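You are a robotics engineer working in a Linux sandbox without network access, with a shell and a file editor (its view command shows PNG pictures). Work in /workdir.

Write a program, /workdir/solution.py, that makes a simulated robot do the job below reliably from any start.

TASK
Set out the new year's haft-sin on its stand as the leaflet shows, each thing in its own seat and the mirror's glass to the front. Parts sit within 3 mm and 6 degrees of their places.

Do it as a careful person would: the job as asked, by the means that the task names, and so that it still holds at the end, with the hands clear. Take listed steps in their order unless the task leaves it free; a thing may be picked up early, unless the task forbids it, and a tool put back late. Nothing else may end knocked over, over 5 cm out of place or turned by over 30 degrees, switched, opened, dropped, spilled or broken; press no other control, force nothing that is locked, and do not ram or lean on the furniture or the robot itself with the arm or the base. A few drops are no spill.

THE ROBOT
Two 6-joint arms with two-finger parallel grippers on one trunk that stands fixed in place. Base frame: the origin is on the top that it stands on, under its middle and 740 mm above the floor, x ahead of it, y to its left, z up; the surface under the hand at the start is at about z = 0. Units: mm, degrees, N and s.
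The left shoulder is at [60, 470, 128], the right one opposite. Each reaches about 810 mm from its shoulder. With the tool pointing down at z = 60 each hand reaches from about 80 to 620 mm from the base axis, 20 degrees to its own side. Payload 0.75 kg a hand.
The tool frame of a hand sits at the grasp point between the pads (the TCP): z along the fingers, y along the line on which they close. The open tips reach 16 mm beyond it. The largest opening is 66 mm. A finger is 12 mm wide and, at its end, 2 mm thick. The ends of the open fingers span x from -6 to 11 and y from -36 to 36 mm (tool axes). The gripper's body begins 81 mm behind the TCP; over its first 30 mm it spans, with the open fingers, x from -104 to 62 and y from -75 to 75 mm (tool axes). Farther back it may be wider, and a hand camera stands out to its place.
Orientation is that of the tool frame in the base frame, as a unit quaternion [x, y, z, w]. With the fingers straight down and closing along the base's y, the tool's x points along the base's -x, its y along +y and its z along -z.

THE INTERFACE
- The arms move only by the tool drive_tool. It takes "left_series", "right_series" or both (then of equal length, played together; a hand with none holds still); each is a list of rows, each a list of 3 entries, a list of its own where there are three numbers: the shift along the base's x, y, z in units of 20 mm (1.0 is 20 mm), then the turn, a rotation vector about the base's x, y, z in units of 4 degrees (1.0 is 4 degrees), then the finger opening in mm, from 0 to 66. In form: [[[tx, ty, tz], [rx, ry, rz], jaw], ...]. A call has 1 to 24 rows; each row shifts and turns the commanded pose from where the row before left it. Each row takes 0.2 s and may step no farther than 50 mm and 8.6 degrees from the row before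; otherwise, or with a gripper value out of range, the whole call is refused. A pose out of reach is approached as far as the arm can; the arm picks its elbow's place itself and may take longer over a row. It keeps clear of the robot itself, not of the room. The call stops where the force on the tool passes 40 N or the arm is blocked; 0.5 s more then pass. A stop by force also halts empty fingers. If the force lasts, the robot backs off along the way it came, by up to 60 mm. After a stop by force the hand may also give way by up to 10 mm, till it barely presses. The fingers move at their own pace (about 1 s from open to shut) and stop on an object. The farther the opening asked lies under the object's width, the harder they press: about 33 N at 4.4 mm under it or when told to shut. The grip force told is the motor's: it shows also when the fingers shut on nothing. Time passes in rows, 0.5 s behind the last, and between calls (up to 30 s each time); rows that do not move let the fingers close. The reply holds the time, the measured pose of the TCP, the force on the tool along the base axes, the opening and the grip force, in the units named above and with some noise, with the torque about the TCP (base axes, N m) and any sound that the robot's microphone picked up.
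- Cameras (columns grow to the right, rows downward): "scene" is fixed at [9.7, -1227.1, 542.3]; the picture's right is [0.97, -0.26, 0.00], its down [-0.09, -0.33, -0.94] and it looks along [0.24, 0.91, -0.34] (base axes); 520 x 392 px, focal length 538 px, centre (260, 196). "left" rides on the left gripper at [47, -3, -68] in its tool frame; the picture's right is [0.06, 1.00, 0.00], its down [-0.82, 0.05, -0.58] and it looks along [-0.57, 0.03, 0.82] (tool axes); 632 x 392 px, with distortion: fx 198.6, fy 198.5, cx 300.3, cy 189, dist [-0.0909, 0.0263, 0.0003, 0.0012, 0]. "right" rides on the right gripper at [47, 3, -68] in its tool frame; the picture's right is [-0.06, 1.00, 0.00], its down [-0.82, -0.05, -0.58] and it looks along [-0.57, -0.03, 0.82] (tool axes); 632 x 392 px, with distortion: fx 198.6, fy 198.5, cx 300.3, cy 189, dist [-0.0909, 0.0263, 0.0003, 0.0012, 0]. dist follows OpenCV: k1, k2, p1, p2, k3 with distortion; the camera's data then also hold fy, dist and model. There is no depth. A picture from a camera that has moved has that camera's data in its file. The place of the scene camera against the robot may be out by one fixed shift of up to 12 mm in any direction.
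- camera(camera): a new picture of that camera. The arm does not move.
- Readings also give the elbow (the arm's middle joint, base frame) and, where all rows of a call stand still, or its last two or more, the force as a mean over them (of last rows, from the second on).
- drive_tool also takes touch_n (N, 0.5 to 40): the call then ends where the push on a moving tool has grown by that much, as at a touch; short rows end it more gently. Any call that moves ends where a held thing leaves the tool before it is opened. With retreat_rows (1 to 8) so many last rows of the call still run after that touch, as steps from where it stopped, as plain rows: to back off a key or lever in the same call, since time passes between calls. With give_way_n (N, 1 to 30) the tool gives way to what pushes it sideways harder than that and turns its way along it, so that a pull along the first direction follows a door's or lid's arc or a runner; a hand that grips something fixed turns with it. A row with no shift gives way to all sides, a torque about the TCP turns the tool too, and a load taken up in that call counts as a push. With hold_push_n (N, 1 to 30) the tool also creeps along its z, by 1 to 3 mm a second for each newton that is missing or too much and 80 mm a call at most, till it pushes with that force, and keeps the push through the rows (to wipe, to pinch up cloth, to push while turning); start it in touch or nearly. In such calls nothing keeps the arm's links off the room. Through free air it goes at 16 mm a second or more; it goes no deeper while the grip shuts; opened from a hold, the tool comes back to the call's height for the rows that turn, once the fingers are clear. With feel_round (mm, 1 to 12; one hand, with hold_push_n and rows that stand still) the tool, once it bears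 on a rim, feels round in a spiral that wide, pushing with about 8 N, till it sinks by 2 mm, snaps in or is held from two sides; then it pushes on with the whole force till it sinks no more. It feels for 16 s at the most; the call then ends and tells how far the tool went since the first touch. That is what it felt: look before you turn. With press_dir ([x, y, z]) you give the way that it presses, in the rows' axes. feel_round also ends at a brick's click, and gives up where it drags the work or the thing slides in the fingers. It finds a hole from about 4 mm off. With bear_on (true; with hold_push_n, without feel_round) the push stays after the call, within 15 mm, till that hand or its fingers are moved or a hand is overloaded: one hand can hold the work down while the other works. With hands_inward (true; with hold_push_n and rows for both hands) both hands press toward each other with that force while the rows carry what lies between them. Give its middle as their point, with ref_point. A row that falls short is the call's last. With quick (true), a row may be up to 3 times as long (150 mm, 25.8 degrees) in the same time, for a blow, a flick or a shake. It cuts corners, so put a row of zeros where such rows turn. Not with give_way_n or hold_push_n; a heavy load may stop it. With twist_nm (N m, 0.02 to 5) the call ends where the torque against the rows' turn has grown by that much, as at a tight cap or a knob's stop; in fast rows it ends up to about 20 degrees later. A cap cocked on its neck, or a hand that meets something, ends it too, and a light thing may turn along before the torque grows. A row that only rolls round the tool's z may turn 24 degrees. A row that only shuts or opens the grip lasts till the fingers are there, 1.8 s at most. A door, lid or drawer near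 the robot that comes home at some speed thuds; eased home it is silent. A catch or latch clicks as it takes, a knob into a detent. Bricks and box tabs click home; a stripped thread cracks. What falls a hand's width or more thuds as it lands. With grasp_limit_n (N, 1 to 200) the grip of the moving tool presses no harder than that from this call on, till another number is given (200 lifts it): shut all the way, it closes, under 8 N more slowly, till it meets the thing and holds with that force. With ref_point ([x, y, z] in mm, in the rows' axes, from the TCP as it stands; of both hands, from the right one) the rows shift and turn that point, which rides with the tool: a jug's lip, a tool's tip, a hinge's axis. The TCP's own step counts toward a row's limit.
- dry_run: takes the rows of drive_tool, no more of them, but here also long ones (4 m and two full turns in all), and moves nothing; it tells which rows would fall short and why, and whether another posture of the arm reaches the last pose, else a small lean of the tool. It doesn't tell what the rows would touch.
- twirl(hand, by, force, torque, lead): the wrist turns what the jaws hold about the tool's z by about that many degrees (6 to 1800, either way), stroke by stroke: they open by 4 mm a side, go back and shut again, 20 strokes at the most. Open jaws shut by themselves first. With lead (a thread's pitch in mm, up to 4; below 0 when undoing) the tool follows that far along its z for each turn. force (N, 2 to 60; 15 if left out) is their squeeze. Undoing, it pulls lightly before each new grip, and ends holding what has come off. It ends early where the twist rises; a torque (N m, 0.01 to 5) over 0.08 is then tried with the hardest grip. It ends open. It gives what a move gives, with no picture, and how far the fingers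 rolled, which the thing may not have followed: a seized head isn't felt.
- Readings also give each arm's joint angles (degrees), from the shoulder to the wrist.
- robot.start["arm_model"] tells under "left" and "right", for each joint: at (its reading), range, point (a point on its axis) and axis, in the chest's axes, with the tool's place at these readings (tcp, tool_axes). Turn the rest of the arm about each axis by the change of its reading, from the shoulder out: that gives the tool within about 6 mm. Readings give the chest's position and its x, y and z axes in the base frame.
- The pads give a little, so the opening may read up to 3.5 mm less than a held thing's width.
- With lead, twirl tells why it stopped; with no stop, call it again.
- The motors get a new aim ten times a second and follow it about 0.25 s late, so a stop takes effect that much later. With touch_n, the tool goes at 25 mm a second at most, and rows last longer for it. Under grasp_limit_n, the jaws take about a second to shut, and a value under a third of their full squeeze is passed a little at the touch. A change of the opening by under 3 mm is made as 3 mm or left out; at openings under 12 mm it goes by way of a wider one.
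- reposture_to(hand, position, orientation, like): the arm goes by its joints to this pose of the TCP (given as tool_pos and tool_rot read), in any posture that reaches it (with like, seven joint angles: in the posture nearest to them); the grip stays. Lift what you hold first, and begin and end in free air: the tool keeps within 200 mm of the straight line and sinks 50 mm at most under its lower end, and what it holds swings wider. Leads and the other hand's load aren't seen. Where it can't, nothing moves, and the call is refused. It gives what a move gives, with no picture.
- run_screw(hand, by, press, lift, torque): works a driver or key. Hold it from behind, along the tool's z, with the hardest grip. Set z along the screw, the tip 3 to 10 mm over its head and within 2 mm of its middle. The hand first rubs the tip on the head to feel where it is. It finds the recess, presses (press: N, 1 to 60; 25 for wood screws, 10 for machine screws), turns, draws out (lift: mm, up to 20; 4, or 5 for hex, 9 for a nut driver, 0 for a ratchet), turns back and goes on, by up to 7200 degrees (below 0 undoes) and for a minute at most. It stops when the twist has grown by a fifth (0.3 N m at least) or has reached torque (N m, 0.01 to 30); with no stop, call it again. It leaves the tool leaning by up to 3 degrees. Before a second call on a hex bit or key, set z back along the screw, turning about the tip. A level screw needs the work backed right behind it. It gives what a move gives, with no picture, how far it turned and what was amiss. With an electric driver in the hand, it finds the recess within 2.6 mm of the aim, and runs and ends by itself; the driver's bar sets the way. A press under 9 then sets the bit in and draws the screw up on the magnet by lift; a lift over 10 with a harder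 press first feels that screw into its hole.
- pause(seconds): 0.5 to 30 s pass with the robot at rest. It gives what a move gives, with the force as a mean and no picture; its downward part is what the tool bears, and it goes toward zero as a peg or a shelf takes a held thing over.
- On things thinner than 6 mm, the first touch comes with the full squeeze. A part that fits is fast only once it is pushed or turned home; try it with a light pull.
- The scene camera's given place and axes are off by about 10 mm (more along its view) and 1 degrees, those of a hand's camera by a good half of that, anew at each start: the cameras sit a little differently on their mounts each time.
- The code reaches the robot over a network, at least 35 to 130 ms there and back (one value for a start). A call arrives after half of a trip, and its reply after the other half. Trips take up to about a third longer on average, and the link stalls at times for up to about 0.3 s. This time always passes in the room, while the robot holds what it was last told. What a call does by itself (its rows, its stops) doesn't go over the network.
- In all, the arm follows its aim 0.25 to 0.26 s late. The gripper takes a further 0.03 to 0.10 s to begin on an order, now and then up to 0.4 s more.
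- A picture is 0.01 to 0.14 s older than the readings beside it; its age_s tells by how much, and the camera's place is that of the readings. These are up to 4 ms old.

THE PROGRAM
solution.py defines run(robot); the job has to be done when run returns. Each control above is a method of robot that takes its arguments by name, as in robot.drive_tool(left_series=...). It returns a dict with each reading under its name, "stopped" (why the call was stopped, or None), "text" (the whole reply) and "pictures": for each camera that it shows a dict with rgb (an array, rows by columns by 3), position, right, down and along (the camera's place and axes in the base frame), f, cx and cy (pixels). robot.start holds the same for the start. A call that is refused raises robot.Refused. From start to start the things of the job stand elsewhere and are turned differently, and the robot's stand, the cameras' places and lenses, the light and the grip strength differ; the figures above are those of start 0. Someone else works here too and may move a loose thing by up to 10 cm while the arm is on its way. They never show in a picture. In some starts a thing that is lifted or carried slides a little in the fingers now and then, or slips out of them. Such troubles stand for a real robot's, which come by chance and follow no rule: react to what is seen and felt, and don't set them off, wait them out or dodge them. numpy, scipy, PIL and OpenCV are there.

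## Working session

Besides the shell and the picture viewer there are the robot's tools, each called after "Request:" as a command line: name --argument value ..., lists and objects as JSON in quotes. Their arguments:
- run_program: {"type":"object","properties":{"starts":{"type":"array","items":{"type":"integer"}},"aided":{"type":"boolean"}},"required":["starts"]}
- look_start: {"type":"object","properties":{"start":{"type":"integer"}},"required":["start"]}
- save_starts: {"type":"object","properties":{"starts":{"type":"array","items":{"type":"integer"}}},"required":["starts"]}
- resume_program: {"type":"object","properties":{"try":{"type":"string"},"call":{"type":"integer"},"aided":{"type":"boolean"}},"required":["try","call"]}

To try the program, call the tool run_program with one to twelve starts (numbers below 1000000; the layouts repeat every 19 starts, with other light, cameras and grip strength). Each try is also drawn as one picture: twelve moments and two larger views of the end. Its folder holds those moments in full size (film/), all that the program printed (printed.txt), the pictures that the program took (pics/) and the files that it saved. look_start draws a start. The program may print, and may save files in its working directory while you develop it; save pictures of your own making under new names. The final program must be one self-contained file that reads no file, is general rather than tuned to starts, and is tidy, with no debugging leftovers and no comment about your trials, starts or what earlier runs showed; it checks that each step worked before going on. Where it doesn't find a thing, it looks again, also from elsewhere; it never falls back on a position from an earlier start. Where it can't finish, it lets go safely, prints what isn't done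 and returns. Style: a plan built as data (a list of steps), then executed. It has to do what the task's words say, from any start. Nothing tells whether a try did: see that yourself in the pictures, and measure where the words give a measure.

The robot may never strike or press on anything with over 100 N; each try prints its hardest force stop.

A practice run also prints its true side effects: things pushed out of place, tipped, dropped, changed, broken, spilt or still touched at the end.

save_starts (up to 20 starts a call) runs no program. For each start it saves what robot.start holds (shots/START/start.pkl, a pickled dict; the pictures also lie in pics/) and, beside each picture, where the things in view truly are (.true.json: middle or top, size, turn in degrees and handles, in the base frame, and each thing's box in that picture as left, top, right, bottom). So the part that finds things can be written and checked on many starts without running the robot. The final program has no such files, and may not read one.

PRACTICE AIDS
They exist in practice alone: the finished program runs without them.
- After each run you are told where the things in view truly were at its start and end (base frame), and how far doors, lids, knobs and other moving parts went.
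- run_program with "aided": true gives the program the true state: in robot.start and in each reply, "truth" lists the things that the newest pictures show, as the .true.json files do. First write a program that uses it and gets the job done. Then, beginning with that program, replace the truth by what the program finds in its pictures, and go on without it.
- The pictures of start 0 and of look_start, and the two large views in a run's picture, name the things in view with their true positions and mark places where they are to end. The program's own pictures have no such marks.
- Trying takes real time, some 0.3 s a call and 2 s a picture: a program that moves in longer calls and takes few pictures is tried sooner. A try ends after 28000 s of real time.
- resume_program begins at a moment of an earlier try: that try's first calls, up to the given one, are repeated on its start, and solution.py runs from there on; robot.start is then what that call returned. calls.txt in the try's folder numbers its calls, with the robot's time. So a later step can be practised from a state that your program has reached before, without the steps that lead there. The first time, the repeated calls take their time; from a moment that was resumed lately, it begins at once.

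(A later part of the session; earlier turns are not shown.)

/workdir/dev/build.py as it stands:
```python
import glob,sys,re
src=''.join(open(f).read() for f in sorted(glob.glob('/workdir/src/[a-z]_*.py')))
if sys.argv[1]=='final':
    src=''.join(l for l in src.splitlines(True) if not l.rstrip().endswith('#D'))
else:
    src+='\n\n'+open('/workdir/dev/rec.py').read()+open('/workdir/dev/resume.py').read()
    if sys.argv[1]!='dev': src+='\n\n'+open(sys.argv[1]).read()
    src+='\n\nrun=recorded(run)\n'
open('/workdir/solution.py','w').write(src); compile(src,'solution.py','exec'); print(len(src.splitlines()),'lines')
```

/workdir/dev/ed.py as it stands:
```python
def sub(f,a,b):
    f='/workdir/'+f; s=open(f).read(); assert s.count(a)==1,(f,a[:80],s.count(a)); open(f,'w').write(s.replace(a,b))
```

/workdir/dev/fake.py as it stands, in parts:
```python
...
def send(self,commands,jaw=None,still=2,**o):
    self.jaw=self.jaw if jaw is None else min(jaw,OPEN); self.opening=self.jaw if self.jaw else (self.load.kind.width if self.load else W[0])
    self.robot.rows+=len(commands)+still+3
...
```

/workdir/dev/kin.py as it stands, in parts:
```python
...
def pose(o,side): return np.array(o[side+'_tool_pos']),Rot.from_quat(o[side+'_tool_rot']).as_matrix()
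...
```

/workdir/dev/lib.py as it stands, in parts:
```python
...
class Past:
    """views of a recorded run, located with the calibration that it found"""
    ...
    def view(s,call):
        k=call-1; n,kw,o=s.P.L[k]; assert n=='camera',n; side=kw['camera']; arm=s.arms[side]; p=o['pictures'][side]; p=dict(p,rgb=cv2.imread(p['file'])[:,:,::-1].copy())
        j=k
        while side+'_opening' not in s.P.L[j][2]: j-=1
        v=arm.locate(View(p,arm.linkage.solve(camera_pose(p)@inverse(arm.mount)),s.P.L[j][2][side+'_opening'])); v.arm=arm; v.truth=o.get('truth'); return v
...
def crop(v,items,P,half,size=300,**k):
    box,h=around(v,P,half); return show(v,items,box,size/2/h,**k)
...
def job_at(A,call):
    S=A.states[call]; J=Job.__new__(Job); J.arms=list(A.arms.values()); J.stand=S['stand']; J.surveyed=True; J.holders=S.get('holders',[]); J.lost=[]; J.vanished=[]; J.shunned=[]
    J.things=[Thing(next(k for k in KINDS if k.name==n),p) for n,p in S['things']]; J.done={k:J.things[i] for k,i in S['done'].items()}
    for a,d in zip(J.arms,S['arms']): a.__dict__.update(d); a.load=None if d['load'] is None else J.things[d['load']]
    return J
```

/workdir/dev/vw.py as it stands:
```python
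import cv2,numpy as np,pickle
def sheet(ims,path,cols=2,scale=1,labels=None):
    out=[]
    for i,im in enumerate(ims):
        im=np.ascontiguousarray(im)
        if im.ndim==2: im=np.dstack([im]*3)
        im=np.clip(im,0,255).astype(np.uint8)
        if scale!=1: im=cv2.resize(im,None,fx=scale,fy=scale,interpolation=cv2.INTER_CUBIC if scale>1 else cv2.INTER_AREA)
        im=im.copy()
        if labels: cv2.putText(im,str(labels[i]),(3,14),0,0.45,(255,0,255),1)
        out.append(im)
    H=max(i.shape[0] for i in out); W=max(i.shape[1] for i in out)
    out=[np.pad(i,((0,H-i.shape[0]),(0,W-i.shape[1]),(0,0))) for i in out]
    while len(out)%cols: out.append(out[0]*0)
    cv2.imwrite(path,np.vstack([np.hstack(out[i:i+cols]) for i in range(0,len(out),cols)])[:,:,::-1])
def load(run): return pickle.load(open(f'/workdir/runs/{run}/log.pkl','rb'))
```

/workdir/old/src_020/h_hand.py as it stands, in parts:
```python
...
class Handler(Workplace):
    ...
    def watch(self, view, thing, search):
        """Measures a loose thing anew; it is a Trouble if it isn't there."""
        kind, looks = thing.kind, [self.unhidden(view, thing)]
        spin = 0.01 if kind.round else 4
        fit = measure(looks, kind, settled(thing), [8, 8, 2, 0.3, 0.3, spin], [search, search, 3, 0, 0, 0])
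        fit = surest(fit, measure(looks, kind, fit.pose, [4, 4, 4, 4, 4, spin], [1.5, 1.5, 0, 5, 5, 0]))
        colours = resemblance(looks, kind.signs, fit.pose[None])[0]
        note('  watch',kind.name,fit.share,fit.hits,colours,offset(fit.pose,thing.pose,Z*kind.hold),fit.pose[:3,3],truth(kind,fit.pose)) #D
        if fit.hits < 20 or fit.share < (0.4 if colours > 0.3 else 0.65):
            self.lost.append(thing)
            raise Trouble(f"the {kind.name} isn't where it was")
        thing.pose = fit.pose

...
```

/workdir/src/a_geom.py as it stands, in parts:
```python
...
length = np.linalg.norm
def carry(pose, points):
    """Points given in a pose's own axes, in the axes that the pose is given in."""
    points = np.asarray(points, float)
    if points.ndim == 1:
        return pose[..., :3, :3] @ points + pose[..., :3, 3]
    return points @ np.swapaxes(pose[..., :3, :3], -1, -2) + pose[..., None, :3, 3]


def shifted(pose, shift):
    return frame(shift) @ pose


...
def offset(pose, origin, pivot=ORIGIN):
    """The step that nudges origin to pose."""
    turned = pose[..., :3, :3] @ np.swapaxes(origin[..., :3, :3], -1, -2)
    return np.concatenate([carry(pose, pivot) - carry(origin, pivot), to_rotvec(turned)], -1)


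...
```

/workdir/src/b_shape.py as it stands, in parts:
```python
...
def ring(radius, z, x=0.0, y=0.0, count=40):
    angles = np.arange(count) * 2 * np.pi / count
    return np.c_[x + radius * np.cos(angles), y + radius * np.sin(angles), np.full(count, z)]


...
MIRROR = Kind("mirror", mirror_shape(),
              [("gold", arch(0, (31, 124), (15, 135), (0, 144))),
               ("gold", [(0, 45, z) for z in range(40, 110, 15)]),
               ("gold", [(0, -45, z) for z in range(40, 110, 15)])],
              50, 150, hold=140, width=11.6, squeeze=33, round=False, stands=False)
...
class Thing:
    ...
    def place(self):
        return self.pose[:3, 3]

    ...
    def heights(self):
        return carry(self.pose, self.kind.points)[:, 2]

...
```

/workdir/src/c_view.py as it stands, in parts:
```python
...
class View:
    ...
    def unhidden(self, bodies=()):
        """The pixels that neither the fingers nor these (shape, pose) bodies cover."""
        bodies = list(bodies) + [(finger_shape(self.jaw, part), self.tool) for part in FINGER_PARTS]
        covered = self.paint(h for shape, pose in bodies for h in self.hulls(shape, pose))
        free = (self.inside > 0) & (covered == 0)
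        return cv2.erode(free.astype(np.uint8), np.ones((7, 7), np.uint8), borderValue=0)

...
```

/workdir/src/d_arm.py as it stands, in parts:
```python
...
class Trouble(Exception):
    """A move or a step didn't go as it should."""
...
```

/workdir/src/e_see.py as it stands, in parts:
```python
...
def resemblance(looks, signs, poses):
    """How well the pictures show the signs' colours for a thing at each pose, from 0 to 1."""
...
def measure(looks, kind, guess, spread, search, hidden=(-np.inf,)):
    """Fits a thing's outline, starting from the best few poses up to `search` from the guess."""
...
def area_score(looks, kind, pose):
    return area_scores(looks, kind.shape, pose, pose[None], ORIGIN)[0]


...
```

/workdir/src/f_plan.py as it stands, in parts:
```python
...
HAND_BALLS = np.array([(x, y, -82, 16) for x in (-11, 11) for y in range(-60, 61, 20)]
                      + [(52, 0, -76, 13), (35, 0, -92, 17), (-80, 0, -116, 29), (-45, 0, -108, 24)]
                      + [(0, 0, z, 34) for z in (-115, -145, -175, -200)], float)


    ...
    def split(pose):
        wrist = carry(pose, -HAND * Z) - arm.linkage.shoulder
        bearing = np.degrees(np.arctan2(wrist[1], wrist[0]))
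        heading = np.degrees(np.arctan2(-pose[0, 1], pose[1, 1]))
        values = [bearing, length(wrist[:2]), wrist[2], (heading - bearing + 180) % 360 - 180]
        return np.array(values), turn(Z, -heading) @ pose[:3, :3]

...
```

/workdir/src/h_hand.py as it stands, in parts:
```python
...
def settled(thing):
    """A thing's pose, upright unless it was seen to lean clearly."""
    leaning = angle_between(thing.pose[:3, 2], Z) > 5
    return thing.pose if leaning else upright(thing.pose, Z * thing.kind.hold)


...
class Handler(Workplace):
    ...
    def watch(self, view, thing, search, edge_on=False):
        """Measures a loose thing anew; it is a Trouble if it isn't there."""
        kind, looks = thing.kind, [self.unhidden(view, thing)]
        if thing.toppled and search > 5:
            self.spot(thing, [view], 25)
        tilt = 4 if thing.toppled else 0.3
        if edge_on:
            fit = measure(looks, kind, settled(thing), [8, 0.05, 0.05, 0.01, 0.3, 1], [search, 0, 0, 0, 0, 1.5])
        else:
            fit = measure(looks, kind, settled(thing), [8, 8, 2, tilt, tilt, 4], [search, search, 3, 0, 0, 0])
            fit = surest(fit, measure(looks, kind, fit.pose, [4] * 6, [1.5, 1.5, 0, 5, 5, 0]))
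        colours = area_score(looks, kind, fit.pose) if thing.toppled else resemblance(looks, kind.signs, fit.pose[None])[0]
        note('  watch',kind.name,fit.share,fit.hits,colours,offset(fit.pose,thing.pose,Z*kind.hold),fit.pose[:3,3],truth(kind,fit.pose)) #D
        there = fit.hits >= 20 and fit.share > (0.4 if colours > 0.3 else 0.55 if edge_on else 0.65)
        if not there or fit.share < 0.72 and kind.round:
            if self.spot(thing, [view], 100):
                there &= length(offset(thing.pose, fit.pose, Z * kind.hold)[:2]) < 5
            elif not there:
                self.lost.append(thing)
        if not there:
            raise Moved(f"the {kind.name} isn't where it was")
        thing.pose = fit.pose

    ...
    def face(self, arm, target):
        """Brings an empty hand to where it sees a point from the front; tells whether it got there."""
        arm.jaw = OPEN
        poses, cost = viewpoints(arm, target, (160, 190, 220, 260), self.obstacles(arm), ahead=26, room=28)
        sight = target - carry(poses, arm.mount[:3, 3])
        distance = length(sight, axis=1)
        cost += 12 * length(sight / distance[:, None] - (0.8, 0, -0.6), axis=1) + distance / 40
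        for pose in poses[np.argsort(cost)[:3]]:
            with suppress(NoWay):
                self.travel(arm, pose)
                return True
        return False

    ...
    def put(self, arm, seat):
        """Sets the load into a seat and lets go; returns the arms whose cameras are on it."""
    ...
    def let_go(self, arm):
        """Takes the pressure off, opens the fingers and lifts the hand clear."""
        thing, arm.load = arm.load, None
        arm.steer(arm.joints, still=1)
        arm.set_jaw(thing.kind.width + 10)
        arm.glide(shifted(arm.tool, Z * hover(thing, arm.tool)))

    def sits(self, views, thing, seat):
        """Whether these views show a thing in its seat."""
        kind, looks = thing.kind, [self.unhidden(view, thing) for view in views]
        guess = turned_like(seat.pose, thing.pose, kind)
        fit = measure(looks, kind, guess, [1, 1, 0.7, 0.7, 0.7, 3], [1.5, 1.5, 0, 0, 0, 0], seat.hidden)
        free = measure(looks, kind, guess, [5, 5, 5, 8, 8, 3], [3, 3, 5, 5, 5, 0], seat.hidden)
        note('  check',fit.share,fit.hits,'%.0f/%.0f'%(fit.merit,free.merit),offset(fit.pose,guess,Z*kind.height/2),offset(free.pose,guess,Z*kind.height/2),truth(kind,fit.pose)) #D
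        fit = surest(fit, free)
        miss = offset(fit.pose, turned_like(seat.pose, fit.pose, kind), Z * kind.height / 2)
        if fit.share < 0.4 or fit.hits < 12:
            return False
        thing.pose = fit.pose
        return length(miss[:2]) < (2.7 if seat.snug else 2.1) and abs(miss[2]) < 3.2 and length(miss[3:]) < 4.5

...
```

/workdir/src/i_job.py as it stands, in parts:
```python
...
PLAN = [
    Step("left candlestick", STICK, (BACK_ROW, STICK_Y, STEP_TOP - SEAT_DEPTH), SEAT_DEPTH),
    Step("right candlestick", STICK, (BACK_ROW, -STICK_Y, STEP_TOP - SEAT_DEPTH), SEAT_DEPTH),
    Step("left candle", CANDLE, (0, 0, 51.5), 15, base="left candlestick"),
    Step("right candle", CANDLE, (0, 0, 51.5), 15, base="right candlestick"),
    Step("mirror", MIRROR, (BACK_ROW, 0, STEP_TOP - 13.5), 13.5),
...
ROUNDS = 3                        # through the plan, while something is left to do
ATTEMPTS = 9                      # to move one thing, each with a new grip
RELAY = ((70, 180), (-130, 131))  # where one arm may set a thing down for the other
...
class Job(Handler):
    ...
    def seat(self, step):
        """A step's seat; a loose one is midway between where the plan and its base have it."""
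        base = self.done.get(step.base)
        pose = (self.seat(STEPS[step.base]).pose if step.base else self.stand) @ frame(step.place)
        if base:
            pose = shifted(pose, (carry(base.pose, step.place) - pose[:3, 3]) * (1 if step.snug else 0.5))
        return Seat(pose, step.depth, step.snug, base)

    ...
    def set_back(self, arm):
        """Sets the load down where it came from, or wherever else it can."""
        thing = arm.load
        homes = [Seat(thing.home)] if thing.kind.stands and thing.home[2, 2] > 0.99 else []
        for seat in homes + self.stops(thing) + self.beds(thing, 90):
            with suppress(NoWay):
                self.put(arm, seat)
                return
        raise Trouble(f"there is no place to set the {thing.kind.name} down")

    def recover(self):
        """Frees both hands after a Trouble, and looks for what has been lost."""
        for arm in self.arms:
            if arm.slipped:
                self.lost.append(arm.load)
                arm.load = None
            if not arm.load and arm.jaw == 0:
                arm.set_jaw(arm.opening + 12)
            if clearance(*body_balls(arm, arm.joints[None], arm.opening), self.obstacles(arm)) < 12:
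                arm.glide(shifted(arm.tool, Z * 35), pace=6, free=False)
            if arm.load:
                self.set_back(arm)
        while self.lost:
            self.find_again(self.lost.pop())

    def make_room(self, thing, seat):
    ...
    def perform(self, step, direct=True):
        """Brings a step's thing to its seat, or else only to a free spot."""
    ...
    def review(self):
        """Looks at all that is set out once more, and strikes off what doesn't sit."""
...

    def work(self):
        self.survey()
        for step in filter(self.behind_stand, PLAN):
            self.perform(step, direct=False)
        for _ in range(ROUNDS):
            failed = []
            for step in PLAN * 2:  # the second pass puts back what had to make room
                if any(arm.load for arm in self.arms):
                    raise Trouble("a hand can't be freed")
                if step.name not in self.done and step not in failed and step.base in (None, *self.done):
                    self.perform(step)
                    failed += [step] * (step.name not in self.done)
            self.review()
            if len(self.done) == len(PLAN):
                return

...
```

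View /workdir/v/a.png

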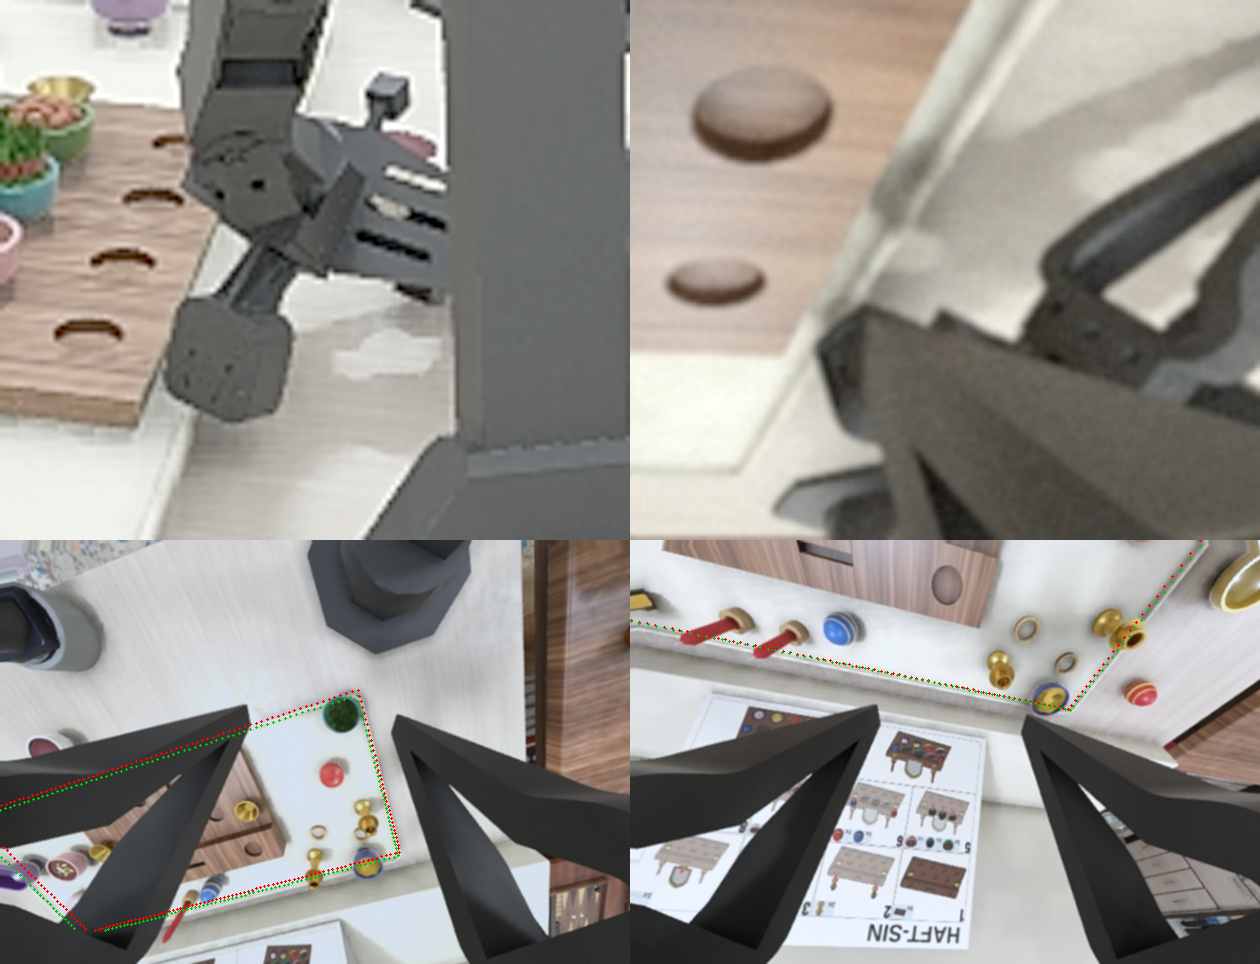

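```bash
cd /workdir && python - <<'E'
import sys; sys.path.insert(0,'dev')
from ed import sub
sub('src/f_plan.py','''(-80, 0, -116, 29), (-45, 0, -108, 24)]
''','''(-80, 0, -116, 29), (-45, 0, -108, 24)]
                      + [(-100, y, z - 116, 9) for y, z, _ in ring(25, 0, count=8)]
''')
sub('src/h_hand.py','''    def sits(self, views, thing, seat):''','''    def unload(self, arm):
        """Lowers the load till it touches something, and lets go."""
        with suppress(Trouble):
            arm.send([shifted(arm.command, -Z * (arm.load.heights.min() + 6))], touch_n=8)
        self.let_go(arm)

    def sits(self, views, thing, seat):''')
sub('src/i_job.py','''            with suppress(NoWay):
                self.put(arm, seat)
                return
        raise Trouble(f"there is no place''','''            try:
                self.put(arm, seat)
                return
            except NoWay:
                continue
            except Trouble:
                if not arm.load or arm.slipped or length((thing.middle - seat.pose[:3, 3])[:2]) > 50:
                    raise
                self.lost.append(thing)
                self.unload(arm)
                return
        raise Trouble(f"there is no place''')
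sub('src/i_job.py','''                if arm.load:
                    with suppress(Trouble):
                        arm.send([shifted(arm.command, -Z * arm.load.place[2])], touch_n=6)
                    self.let_go(arm)
''','''                if arm.load:
                    self.unload(arm)
''')
sub('src/i_job.py','''            failed = []
            for step in PLAN * 2:  # the second pass puts back what had to make room
                if any(arm.load for arm in self.arms):
                    raise Trouble("a hand can't be freed")
                if step.name not in self.done and step not in failed and step.base in (None, *self.done):
                    self.perform(step)
                    failed += [step] * (step.name not in self.done)
            self.review()
''','''            turns = dict.fromkeys(PLAN, TURNS)
            while step := next((step for step in PLAN if turns[step] and self.is_due(step)), None):
                self.perform(step)
                turns[step] = turns[step] - 1 if step.name in self.done else 0
                if any(arm.load for arm in self.arms):
                    raise Trouble("a hand can't be freed")
            self.review()
''')
sub('src/i_job.py','''    def work(self):''','''    def is_due(self, step):
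        return step.name not in self.done and step.base in (None, *self.done)

    def work(self):''')
sub('src/i_job.py','''ATTEMPTS = 9 ''','''TURNS = 3                         # for a step in a round, as its thing may have to make room for another
ATTEMPTS = 9 ''')
E
python dev/build.py dev && cd dev && (timeout 550 python fake.py XXX 0 1 2 3 4 5 6 7 8 9 > /tmp/g1.txt 2>&1 & timeout 550 python fake.py XXX 10 11 12 13 14 15 16 17 18 > /tmp/g2.txt 2>&1; wait; python - <<'E'
import re
a=open('/tmp/f1.txt').readlines()+open('/tmp/f2.txt').readlines(); b=open('/tmp/g1.txt').readlines()+open('/tmp/g2.txt').readlines()
for x,y in zip(a,b):
    X=x.split('|')[1].split('  '); Y=y.split('|')[1].split('  ') if '|' in y else [y]
    print(y.split('|')[0][:28],[ (p,q) for p,q in zip(X,Y) if p!=q][:6])
E
)
```

```text
2131 lines
0 y0 10.0 miss 1 undone 1 14 [(' sprout :l1/15>', ' sprout :l2/10>'), ('blue eg:l8/0>r1/0>', 'blue eg:l9/0>r2/5>'), ('red egg:l1/0>', 'red egg:l2/5>')]
1 y0 110.0 miss 1 undone 2 8 [(' blue eg:l9/5>', ' blue eg:l9/10>'), ('left ca:l0/0>', 'left ca:l0/5>'), ('pudding:r9/15>l1/10>', 'pudding:r9/15>l1/15>'), ('red egg:l2/0>', 'red egg:l3/5>'), ('apple:l0/0>', 'apple:l0/5>')]
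2 y0 10.0 miss 0 undone 0 10 [('sprout :l1/15>', 'sprout :l2/20>'), ('blue eg:r1/0>', 'blue eg:r2/5>'), ('red egg:l2/0>', 'red egg:l3/5>')]
3 y0 10.0 miss 0 undone 0 21 [('red egg:l1/0>', 'red egg:l2/5>')]
4 y0 60.0 miss 0 undone 0 11 [('pudding:r8/10>l1/15>', 'pudding:r9/10>l1/15>'), ('red egg:l1/0>', 'red egg:l2/5>'), ('coin bo:l2/15>', 'coin bo:l2/20>')]
5 y0 110.0 miss 0 undone 0 7 [('red egg:l1/0>', 'red egg:l2/5>'), ('sumac b:l0/5>', 'sumac b:l0/10>')]
6 y0 60.0 miss 1 undone 1 7s [('red egg:l1/0>', 'red egg:l2/5>')]
7 y0 10.0 miss 0 undone 0 10 [('sprout :l1/15>', 'sprout :r1/20>'), ('blue eg:l8/0>r1/0>', 'blue eg:l9/0>r2/5>'), ('red egg:l1/0>', 'red egg:l2/5>')]
8 y0 10.0 miss 1 undone 2 10 [('sprout :l1/15>', 'sprout :l2/20>'), ('blue eg:l8/0>r1/0>', 'blue eg:l9/0>r2/5>'), ('red egg:l1/0>', 'red egg:l2/5>')]
9 y0 -40.0 miss 0 undone 0 1 [('sprout :r1/15>', 'sprout :r1/5>'), ('blue eg:l8/0>r1/0>', 'blue eg:l9/0>r2/5>'), ('red egg:l1/0>', 'red egg:l2/5>'), ('apple:l1/10>', 'apple:l1/0>')]
10 y0 110.0 miss 0 undone 0  [('oleaste:r1/15>', 'oleaste:r2/15>'), ('red egg:l1/0>', 'red egg:l2/5>')]
11 y0 10.0 miss 0 undone 0 1 [('sprout :l1/15>', 'sprout :l2/20>'), ('blue eg:r1/0>', 'blue eg:r2/5>'), ('red egg:l1/0>', 'red egg:l2/5>'), ('apple:l0/5>', 'apple:l0/0>')]
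12 y0 10.0 miss 0 undone 0 1 [('sprout :l1/15>', 'sprout :l2/20>'), ('blue eg:l8/0>r1/0>', 'blue eg:l9/0>r2/5>'), ('red egg:l1/0>', 'red egg:l2/5>'), ('coin bo:l2/20>', 'coin bo:l3/20>')]
13 y0 10.0 miss 0 undone 0 1 [('right c:l7/5>r0/5>', 'right c:l8/10>r0/5>'), ('sprout :l1/15>', 'sprout :l2/20>'), ('red egg:l1/0>', 'red egg:l2/5>')]
14 y0 10.0 miss 0 undone 0 1 [('sprout :l1/15>', 'sprout :l2/20>'), ('blue eg:l9/10>r1/0>', 'blue eg:l9/10>r2/5>'), ('red egg:l1/0>', 'red egg:l2/5>')]
15 y0 10.0 miss 0 undone 0 1 [('sprout :l1/15>', 'sprout :l2/20>'), ('red egg:l2/0>', 'red egg:l3/5>'), ('apple:l2/20>', 'apple:l2/5>')]
16 y0 10.0 miss 2 undone 2 1 [(' sprout :r1/15>', ' sprout :r1/20>'), ('blue eg:l8/0>r1/0>', 'blue eg:l9/0>r2/5>'), ('red egg:l1/0>', 'red egg:l2/5>')]
17 y0 10.0 miss 0 undone 0 9 [('right c:l8/5>r1/10>', 'right c:l8/10>r1/10>'), ('sprout :l1/15>', 'sprout :l2/20>'), ('blue eg:r1/0>', 'blue eg:r2/5>'), ('red egg:l1/0>', 'red egg:l2/5>')]
18 y0 10.0 miss 0 undone 0 9 [('sprout :l1/15>', 'sprout :l2/20>'), ('blue eg:r1/0>', 'blue eg:r2/5>'), ('red egg:l1/0>', 'red egg:l2/5>')]
```

```bash
cd /workdir && awk '/STEP mirror/{f=1} /STEP oleas/{f=0} f' runs/034_start40/dbg.txt | grep 'watch\|TROU\|hunt\|found\|cand\|shut' | cut -c1-175; echo; awk '/STEP right candlestick/{f=1} /STEP left candle T/{f=0} f' runs/034_start46/dbg.txt | grep 'watch\|TROU\|hunt\|found\|neigh' | cut -c1-175 | head; for d in runs/034_start4[12467] runs/032*; do grep 'watch mirror' $d/dbg.txt | awk '{printf "%s/%s/%s ",$4,$5,$6}'; echo; done
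```

```text
255/489   watch mirror 0.98 199 0.10 [ 0.09  0.23 -1.51 -0.05  0.35  0.37] [ 499.87 -277.25    5.85] T 505,-275,6 t0
258/497   watch mirror 0.52 71 0.00 [ 0.71 -0.   -0.    0.16  0.21 -0.04] [ 500.07 -276.86    5.85] T 505,-275,6 t0
258/497     cand mirror [ 500.99 -266.81    4.7 ] 0.46 0.00 0.59 84
258/497     cand mirror [ 506.08 -228.37    2.97] 0.18 0.30 0.33 49
258/497   found mirror [ 500.99 -266.81    4.7 ] 0.27
258/497 TROUBLE the mirror isn't where it was
261/505   watch mirror 0.97 214 0.09 [ -1.69 -10.3    1.1   -0.2   -0.09  -0.43] [ 499.53 -277.6     5.81] T 505,-275,6 t0
264/512   watch mirror 0.70 84 0.00 [ 0.94 -0.   -0.    0.28 -0.27 -1.15] [ 501.13 -276.92    5.81] T 505,-275,6 t0
266/514   watch mirror 0.56 87 0.00 [-0.01 -0.    0.    0.    0.43  0.72] [ 500.06 -276.92    5.81] T 505,-275,6 t0
268/517   shut 11.60 22.80

113/206   watch candlestick 0.80 121 0.81 [-0.57  0.84 -1.88 -0.34 -0.32  0.13] [438.27 468.86   0.15] T 443,463,0 t0
115/208   watch candlestick 0.85 144 0.73 [ 0.43 -0.29 -0.41 -0.05  0.12  0.18] [438.58 468.51  -0.26] T 443,463,0 t0
136/253   watch candlestick 0.18 31 0.00 [11.58  5.57  0.6  -0.02  0.01  0.16] [169.57   7.55   0.6 ] T 176,-66,0 t0
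136/253   hunt candlestick 37 0.70 78 -7.70 [178.14 -63.81  34.37] [-0.02 -0.    1.  ] T 176,-66,0 t0
136/253   hunt candlestick 1 0.75 3 -0.40 [238.54  47.67  36.32] [-0.  0.  1.] T 176,-66,0 t0
136/253   hunt candlestick 37 0.46 36 22.55 [186.92 -78.48  21.38] [-0.62  0.78  0.09] T 176,-66,0 t0
136/253 TROUBLE the candlestick isn't where it was
143/276   hunt candlestick 206 0.87 168 115.68 [177.7  -64.79  36.12] [0.01 0.01 1.  ] T 176,-66,0 t0
143/276   hunt candlestick 206 0.88 168 116.08 [177.72 -64.84  36.04] [0.01 0.01 1.  ] T 176,-66,0 t0
148/296   watch candlestick 0.81 138 0.83 [-0.13  0.99 -1.62  0.35 -0.46  0.55] [177.84 -63.62   1.  ] T 176,-66,0 t0
0.88/203/0.10 0.93/87/0.00 0.90/99/0.00 
0.96/216/0.11 0.86/76/0.00 0.90/96/0.00 
0.94/203/0.09 0.92/85/0.00 0.94/103/0.00 
0.88/200/0.10 0.89/86/0.00 0.87/97/0.00 
0.90/193/0.12 0.86/89/0.00 0.95/79/0.00 
0.92/177/0.09 0.72/97/0.00 0.79/93/0.42 
0.95/206/0.11 0.87/81/0.00 0.89/94/0.00 
0.91/194/0.09 0.97/86/0.00 0.98/107/0.00 
0.89/193/0.10 0.95/91/0.00 0.92/97/0.00 
```

```bash
cd /workdir && cat /tmp/edge.py | head -30; python - <<'E'
import sys; sys.path.insert(0,'dev')
from lib import *
A=Past('034_start40'); ims=[]
for c in (258,264,266):
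    J=job_at(A,c); th=[t for t in J.things if t.kind is MIRROR][0]; v=A.view(c); looks=[J.unhidden(v,th)]
    for sp,se in (([8,.05,.05,.01,.3,1],[10,0,0,0,0,1.5]),([8,2,2,.3,.3,1],[10,0,0,0,0,1.5]),([8,3,3,.3,1,2],[10,2,2,0,0,1.5])):
        f=measure(looks,MIRROR,settled(th),sp,se); print(c,'%.2f'%f.share,f.hits,int(f.merit),offset(f.pose,settled(th),Z*140))
        if sp[1]!=2: ims.append(crop(v,[(MIRROR.shape,f.pose)],carry(f.pose,Z*120),60,400,free=looks[0][1]))
sheet(ims[0::2]+ims[1::2],'v/a.png',3)
E
```

```text
import sys; sys.path.insert(0,'/workdir/dev')
import lib
from lib import *
for d in sorted(glob.glob('/workdir/runs/02[78]_*')+glob.glob('/workdir/runs/03*')):
    A=Past(d[14:]); ls=A.txt.splitlines()
    for i,l in enumerate(ls):
        if 'watch mirror' in l and (ls[i+1].find('stance')<0 or 'route' not in ls[i+2]):
            c=int(l.split('/')[0]); J=job_at(A,c); v=A.view(c)
            if v.jaw>50: continue
            th=[t for t in J.things if t.kind is MIRROR][0]; looks=[J.unhidden(v,th)]; out=[]
            for sp,se in (([8,.05,.05,.01,.3,4],[10,0,0,0,0,0]),([8,.05,.05,.01,.3,.2],[10,0,0,0,0,0]),([8,.05,.05,.01,.3,1],[10,0,0,0,0,1.5])):
                f=measure(looks,MIRROR,settled(th),sp,se); o=offset(f.pose,th.pose,Z*140); out.append('%.2f %3d x%5.1f yaw%5.1f'%(f.share,f.merit,o[0],o[5]))
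            print(d[14:],c,' | '.join(out))
258 0.60 83 55 [ 1.05 -0.   -0.    0.    0.15  0.02]
258 0.62 85 61 [ 0.89 -2.02  1.27 -0.01  0.15 -0.34]
258 0.69 91 71 [ 1.85  1.18 -1.71  0.02 -1.33 -1.22]
264 0.75 91 75 [ 1.69 -0.   -0.   -0.   -0.26 -1.34]
264 0.80 94 75 [ 1.61 -0.85  0.31 -0.03 -0.24 -1.45]
264 0.85 93 74 [ 1.52 -1.38  0.19  0.01 -0.49 -1.3 ]
266 0.60 92 66 [ 0.4  -0.    0.    0.    0.21  0.64]
266 0.71 110 77 [ 0.05 -2.23  1.93 -0.04  0.26  0.2 ]
266 0.83 124 90 [ 1.52  2.78 -3.6   0.02 -1.12 -0.3 ]
```

View /workdir/v/a.png

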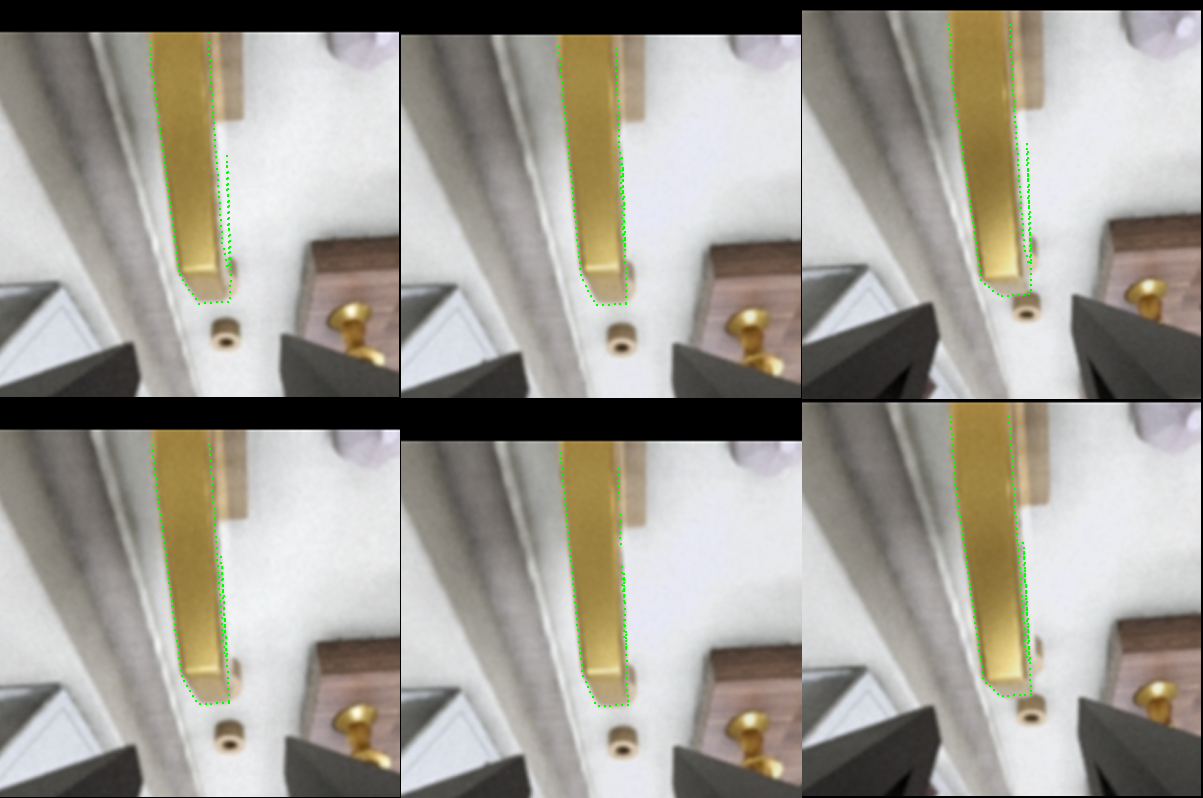

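```bash
cd /workdir && cat > /tmp/edge2.py <<'E'
import sys; sys.path.insert(0,'/workdir/dev')
from lib import *
R=[];W=[]
for d in sorted(glob.glob('/workdir/runs/031_*')+glob.glob('/workdir/runs/03[24]*')):
    A=Past(d[14:]); ls=A.txt.splitlines()
    for i,l in enumerate(ls):
        if 'watch mirror' in l:
            c=int(l.split('/')[0]); J=job_at(A,c); v=A.view(c)
            if v.jaw>50: continue
            th=[t for t in J.things if t.kind is MIRROR][0]; looks=[J.unhidden(v,th)]
            for sh in ((0,0,0),(25,0,0),(-25,0,0),(0,40,0),(0,-40,0)):
                f=measure(looks,MIRROR,shifted(settled(th),sh),[8,.05,.05,.01,.3,1],[10,0,0,0,0,1.5])
                (W if any(sh) else R).append((f.share,area_score(looks,MIRROR,f.pose),*sh))
R=np.array(R);W=np.array(W); print(len(R),np.percentile(R[:,:2],[0,10,50,100],axis=0))
for sh in ((25,0),(-25,0),(0,40),(0,-40)):
    w=W[(W[:,2]==sh[0])&(W[:,3]==sh[1])]; print(sh,np.percentile(w[:,:2],[0,50,90,100],axis=0).T.ravel())
E
python /tmp/edge2.py; sed -n '/^def area_scores/,/^def /p' src/c_view.py
```

```text
31 [[  0.6   80.22]
 [  0.75  91.49]
 [  0.91 204.55]
 [  0.97 284.4 ]]
(25, 0) [   0.26    0.38    0.48    0.53 -261.   -192.4  -157.72 -145.79]
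(-25, 0) [   0.08    0.33    0.44    0.54 -340.4  -208.6  -163.25 -142.52]
(0, 40) [   0.34    0.44    0.55    0.58 -121.5   128.05  155.78  180.68]
(0, -40) [  0.37   0.5    0.65   0.73 -93.55 137.42 174.6  188.01]
def area_scores(looks, shape, guess, poses, pivot):
    """How many patches have the right colour, less those that don't, for a shape shifted from a guess."""
    scores = np.zeros(len(poses))
    for view, free in looks:
        hulls = list(view.hulls(shape, guess))
        labels = view.paint(hulls)[::3, ::3]
        shifts = view.project(carry(poses, pivot)) - view.project(carry(guess, pivot))
        for number, (piece, _, _) in enumerate(hulls, 1):
            if piece.colour not in ("any", "white"):
                pixels = 3 * np.argwhere(labels == number)[:, ::-1] + shifts[:, None]
                scores += ((view.like(piece.colour, pixels) - 0.4) * lookup(free, pixels)).sum(1)
    return scores


def ranked(looks, shape, guess, poses, blur):
```

```bash
cd /workdir && python - <<'E'
import sys; sys.path.insert(0,'dev')
from ed import sub
sub('src/h_hand.py','''        colours = area_score(looks, kind, fit.pose) if thing.toppled else resemblance(looks, kind.signs, fit.pose[None])[0]
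''','''        if thing.toppled or edge_on:
            colours = area_score(looks, kind, fit.pose)
        else:
            colours = resemblance(looks, kind.signs, fit.pose[None])[0]
''')
sub('src/h_hand.py',"(0.4 if colours > 0.3 else 0.55 if edge_on else 0.65)","(0.4 if colours > 0.3 else 0.65)")
E
python dev/build.py dev && cd dev && (timeout 500 python fake_top.py . 0 20 > /tmp/t1.txt 2>&1 & timeout 500 python fake_top.py . 20 40 > /tmp/t2.txt 2>&1; wait; cat /tmp/t1.txt /tmp/t2.txt | cut -c1-130)
```

```text
2134 lines
ok   0 L16 purple bowl (123,-122) tilt 72 head 80 2s | r8/30r>r0/5>
ok   1 L8 blue egg (364,289) tilt 48 head -30 2s | l10/30r>r2/5>
ok   2 L15 right candle (524,-103) tilt 112 head 60 1s | r21/110>
ok   3 L15 right candlestick (495,373) tilt 88 head -100 2s | l10/50r>r0/5>
ok   4 L13 apple (153,278) tilt 72 head -40 2s | l9/50r>l0/0>
ok   5 L12 sumac bowl (308,-213) tilt 56 head -40 2s | r9/30r>l0/5>
ok   6 L8 blue egg (369,358) tilt 72 head 80 2s | l11/30r>r2/5>
ok   7 L17 purple bowl (321,-271) tilt 88 head 180 2s | r12/40r>r0/0>
ok   8 L13 oleaster bowl (432,-247) tilt 72 head 40 2s | r10/50r>r1/5>
ok   9 L8 garlic (396,-202) tilt 72 head 0 2s | r11/50r>r0/0>
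ok   10 L14 apple (95,48) tilt 40 head -170 16s | r11/40r>l0/0>
ok   11 L2 right candlestick (410,356) tilt 88 head 150 2s | l13/70r>r1/5>
ok   12 L11 right candle (489,-173) tilt 112 head 120 4s | r11/100>
ok   13 L17 sumac bowl (165,-86) tilt 88 head -70 2s | r17/50r>l0/5>
ok   14 L2 sumac bowl (127,-73) tilt 56 head 10 2s | r9/30r>l0/5>
ok   15 L17 coin bowl (389,247) tilt 72 head -150 2s | l11/40r>r1/0>
ok   16 L10 red egg (251,344) tilt 112 head 60 6s | l29/90b>l14/60r>l2/5>
ok   17 L14 sumac bowl (188,-258) tilt 88 head 100 2s | r9/40r>l0/5>
ok   18 L16 pudding bowl (397,-445) tilt 56 head 30 2s | r9/30r>l1/15>
ok   19 L11 pudding bowl (487,-360) tilt 88 head -140 2s | r12/40r>l1/15>
ok   20 L16 right candle (505,-188) tilt 112 head 170 1s | r7/80>
ok   21 L5 yellow bowl (305,456) tilt 56 head 10 2s | l8/30r>l0/10>
ok   22 L14 sprout bowl (338,406) tilt 88 head 20 2s | l10/30r>r1/20>
ok   23 L0 coin bowl (403,315) tilt 56 head -70 2s | l9/30r>r1/0>
ok   24 L7 oleaster bowl (102,-2) tilt 72 head 130 6s | l24/80b>l11/30r>r1/5>
ok   25 L9 left candle (472,-78) tilt 112 head 80 7s | r44/120b>r8/35>
ok   26 L16 blue egg (211,243) tilt 112 head 110 7s | l28/100b>l14/40r>r2/5>
ok   27 L0 coin bowl (357,314) tilt 56 head -80 2s | l10/40r>r1/0>
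ok   28 L12 sumac bowl (202,-239) tilt 72 head 30 2s | r11/50r>l0/5>
ok   29 L17 left candlestick (533,20) tilt 88 head 110 2s | l10/50r>l0/10>
ok   30 L2 right candle (523,-170) tilt 112 head -80 19s | r42/120b> sp-2l10/80>
ok   31 L10 garlic (385,-89) tilt 32 head 80 2s | r10/40r>r0/5>
ok   32 L16 left candle (536,1) tilt 112 head -130 1s | r9/70>
ok   33 L16 pudding bowl (377,-357) tilt 72 head -40 2s | r9/30r>l1/15>
ok   34 L1 left candle (535,72) tilt 112 head 130 1s | l4/80>
ok   35 L1 pudding bowl (416,-187) tilt 72 head -100 2s | r11/30r>l1/15>
ok   36 L7 left candle (496,-10) tilt 88 head -50 0s | l17/110>
ok   37 L3 coin bowl (181,-58) tilt 88 head -100 2s | r17/60r>r1/0>
ok   38 L4 blue egg (405,326) tilt 72 head -50 2s | l9/30r>r2/5>
ok   39 L18 blue egg (142,-49) tilt 40 head -70 2s | r10/30r>r2/5>
```

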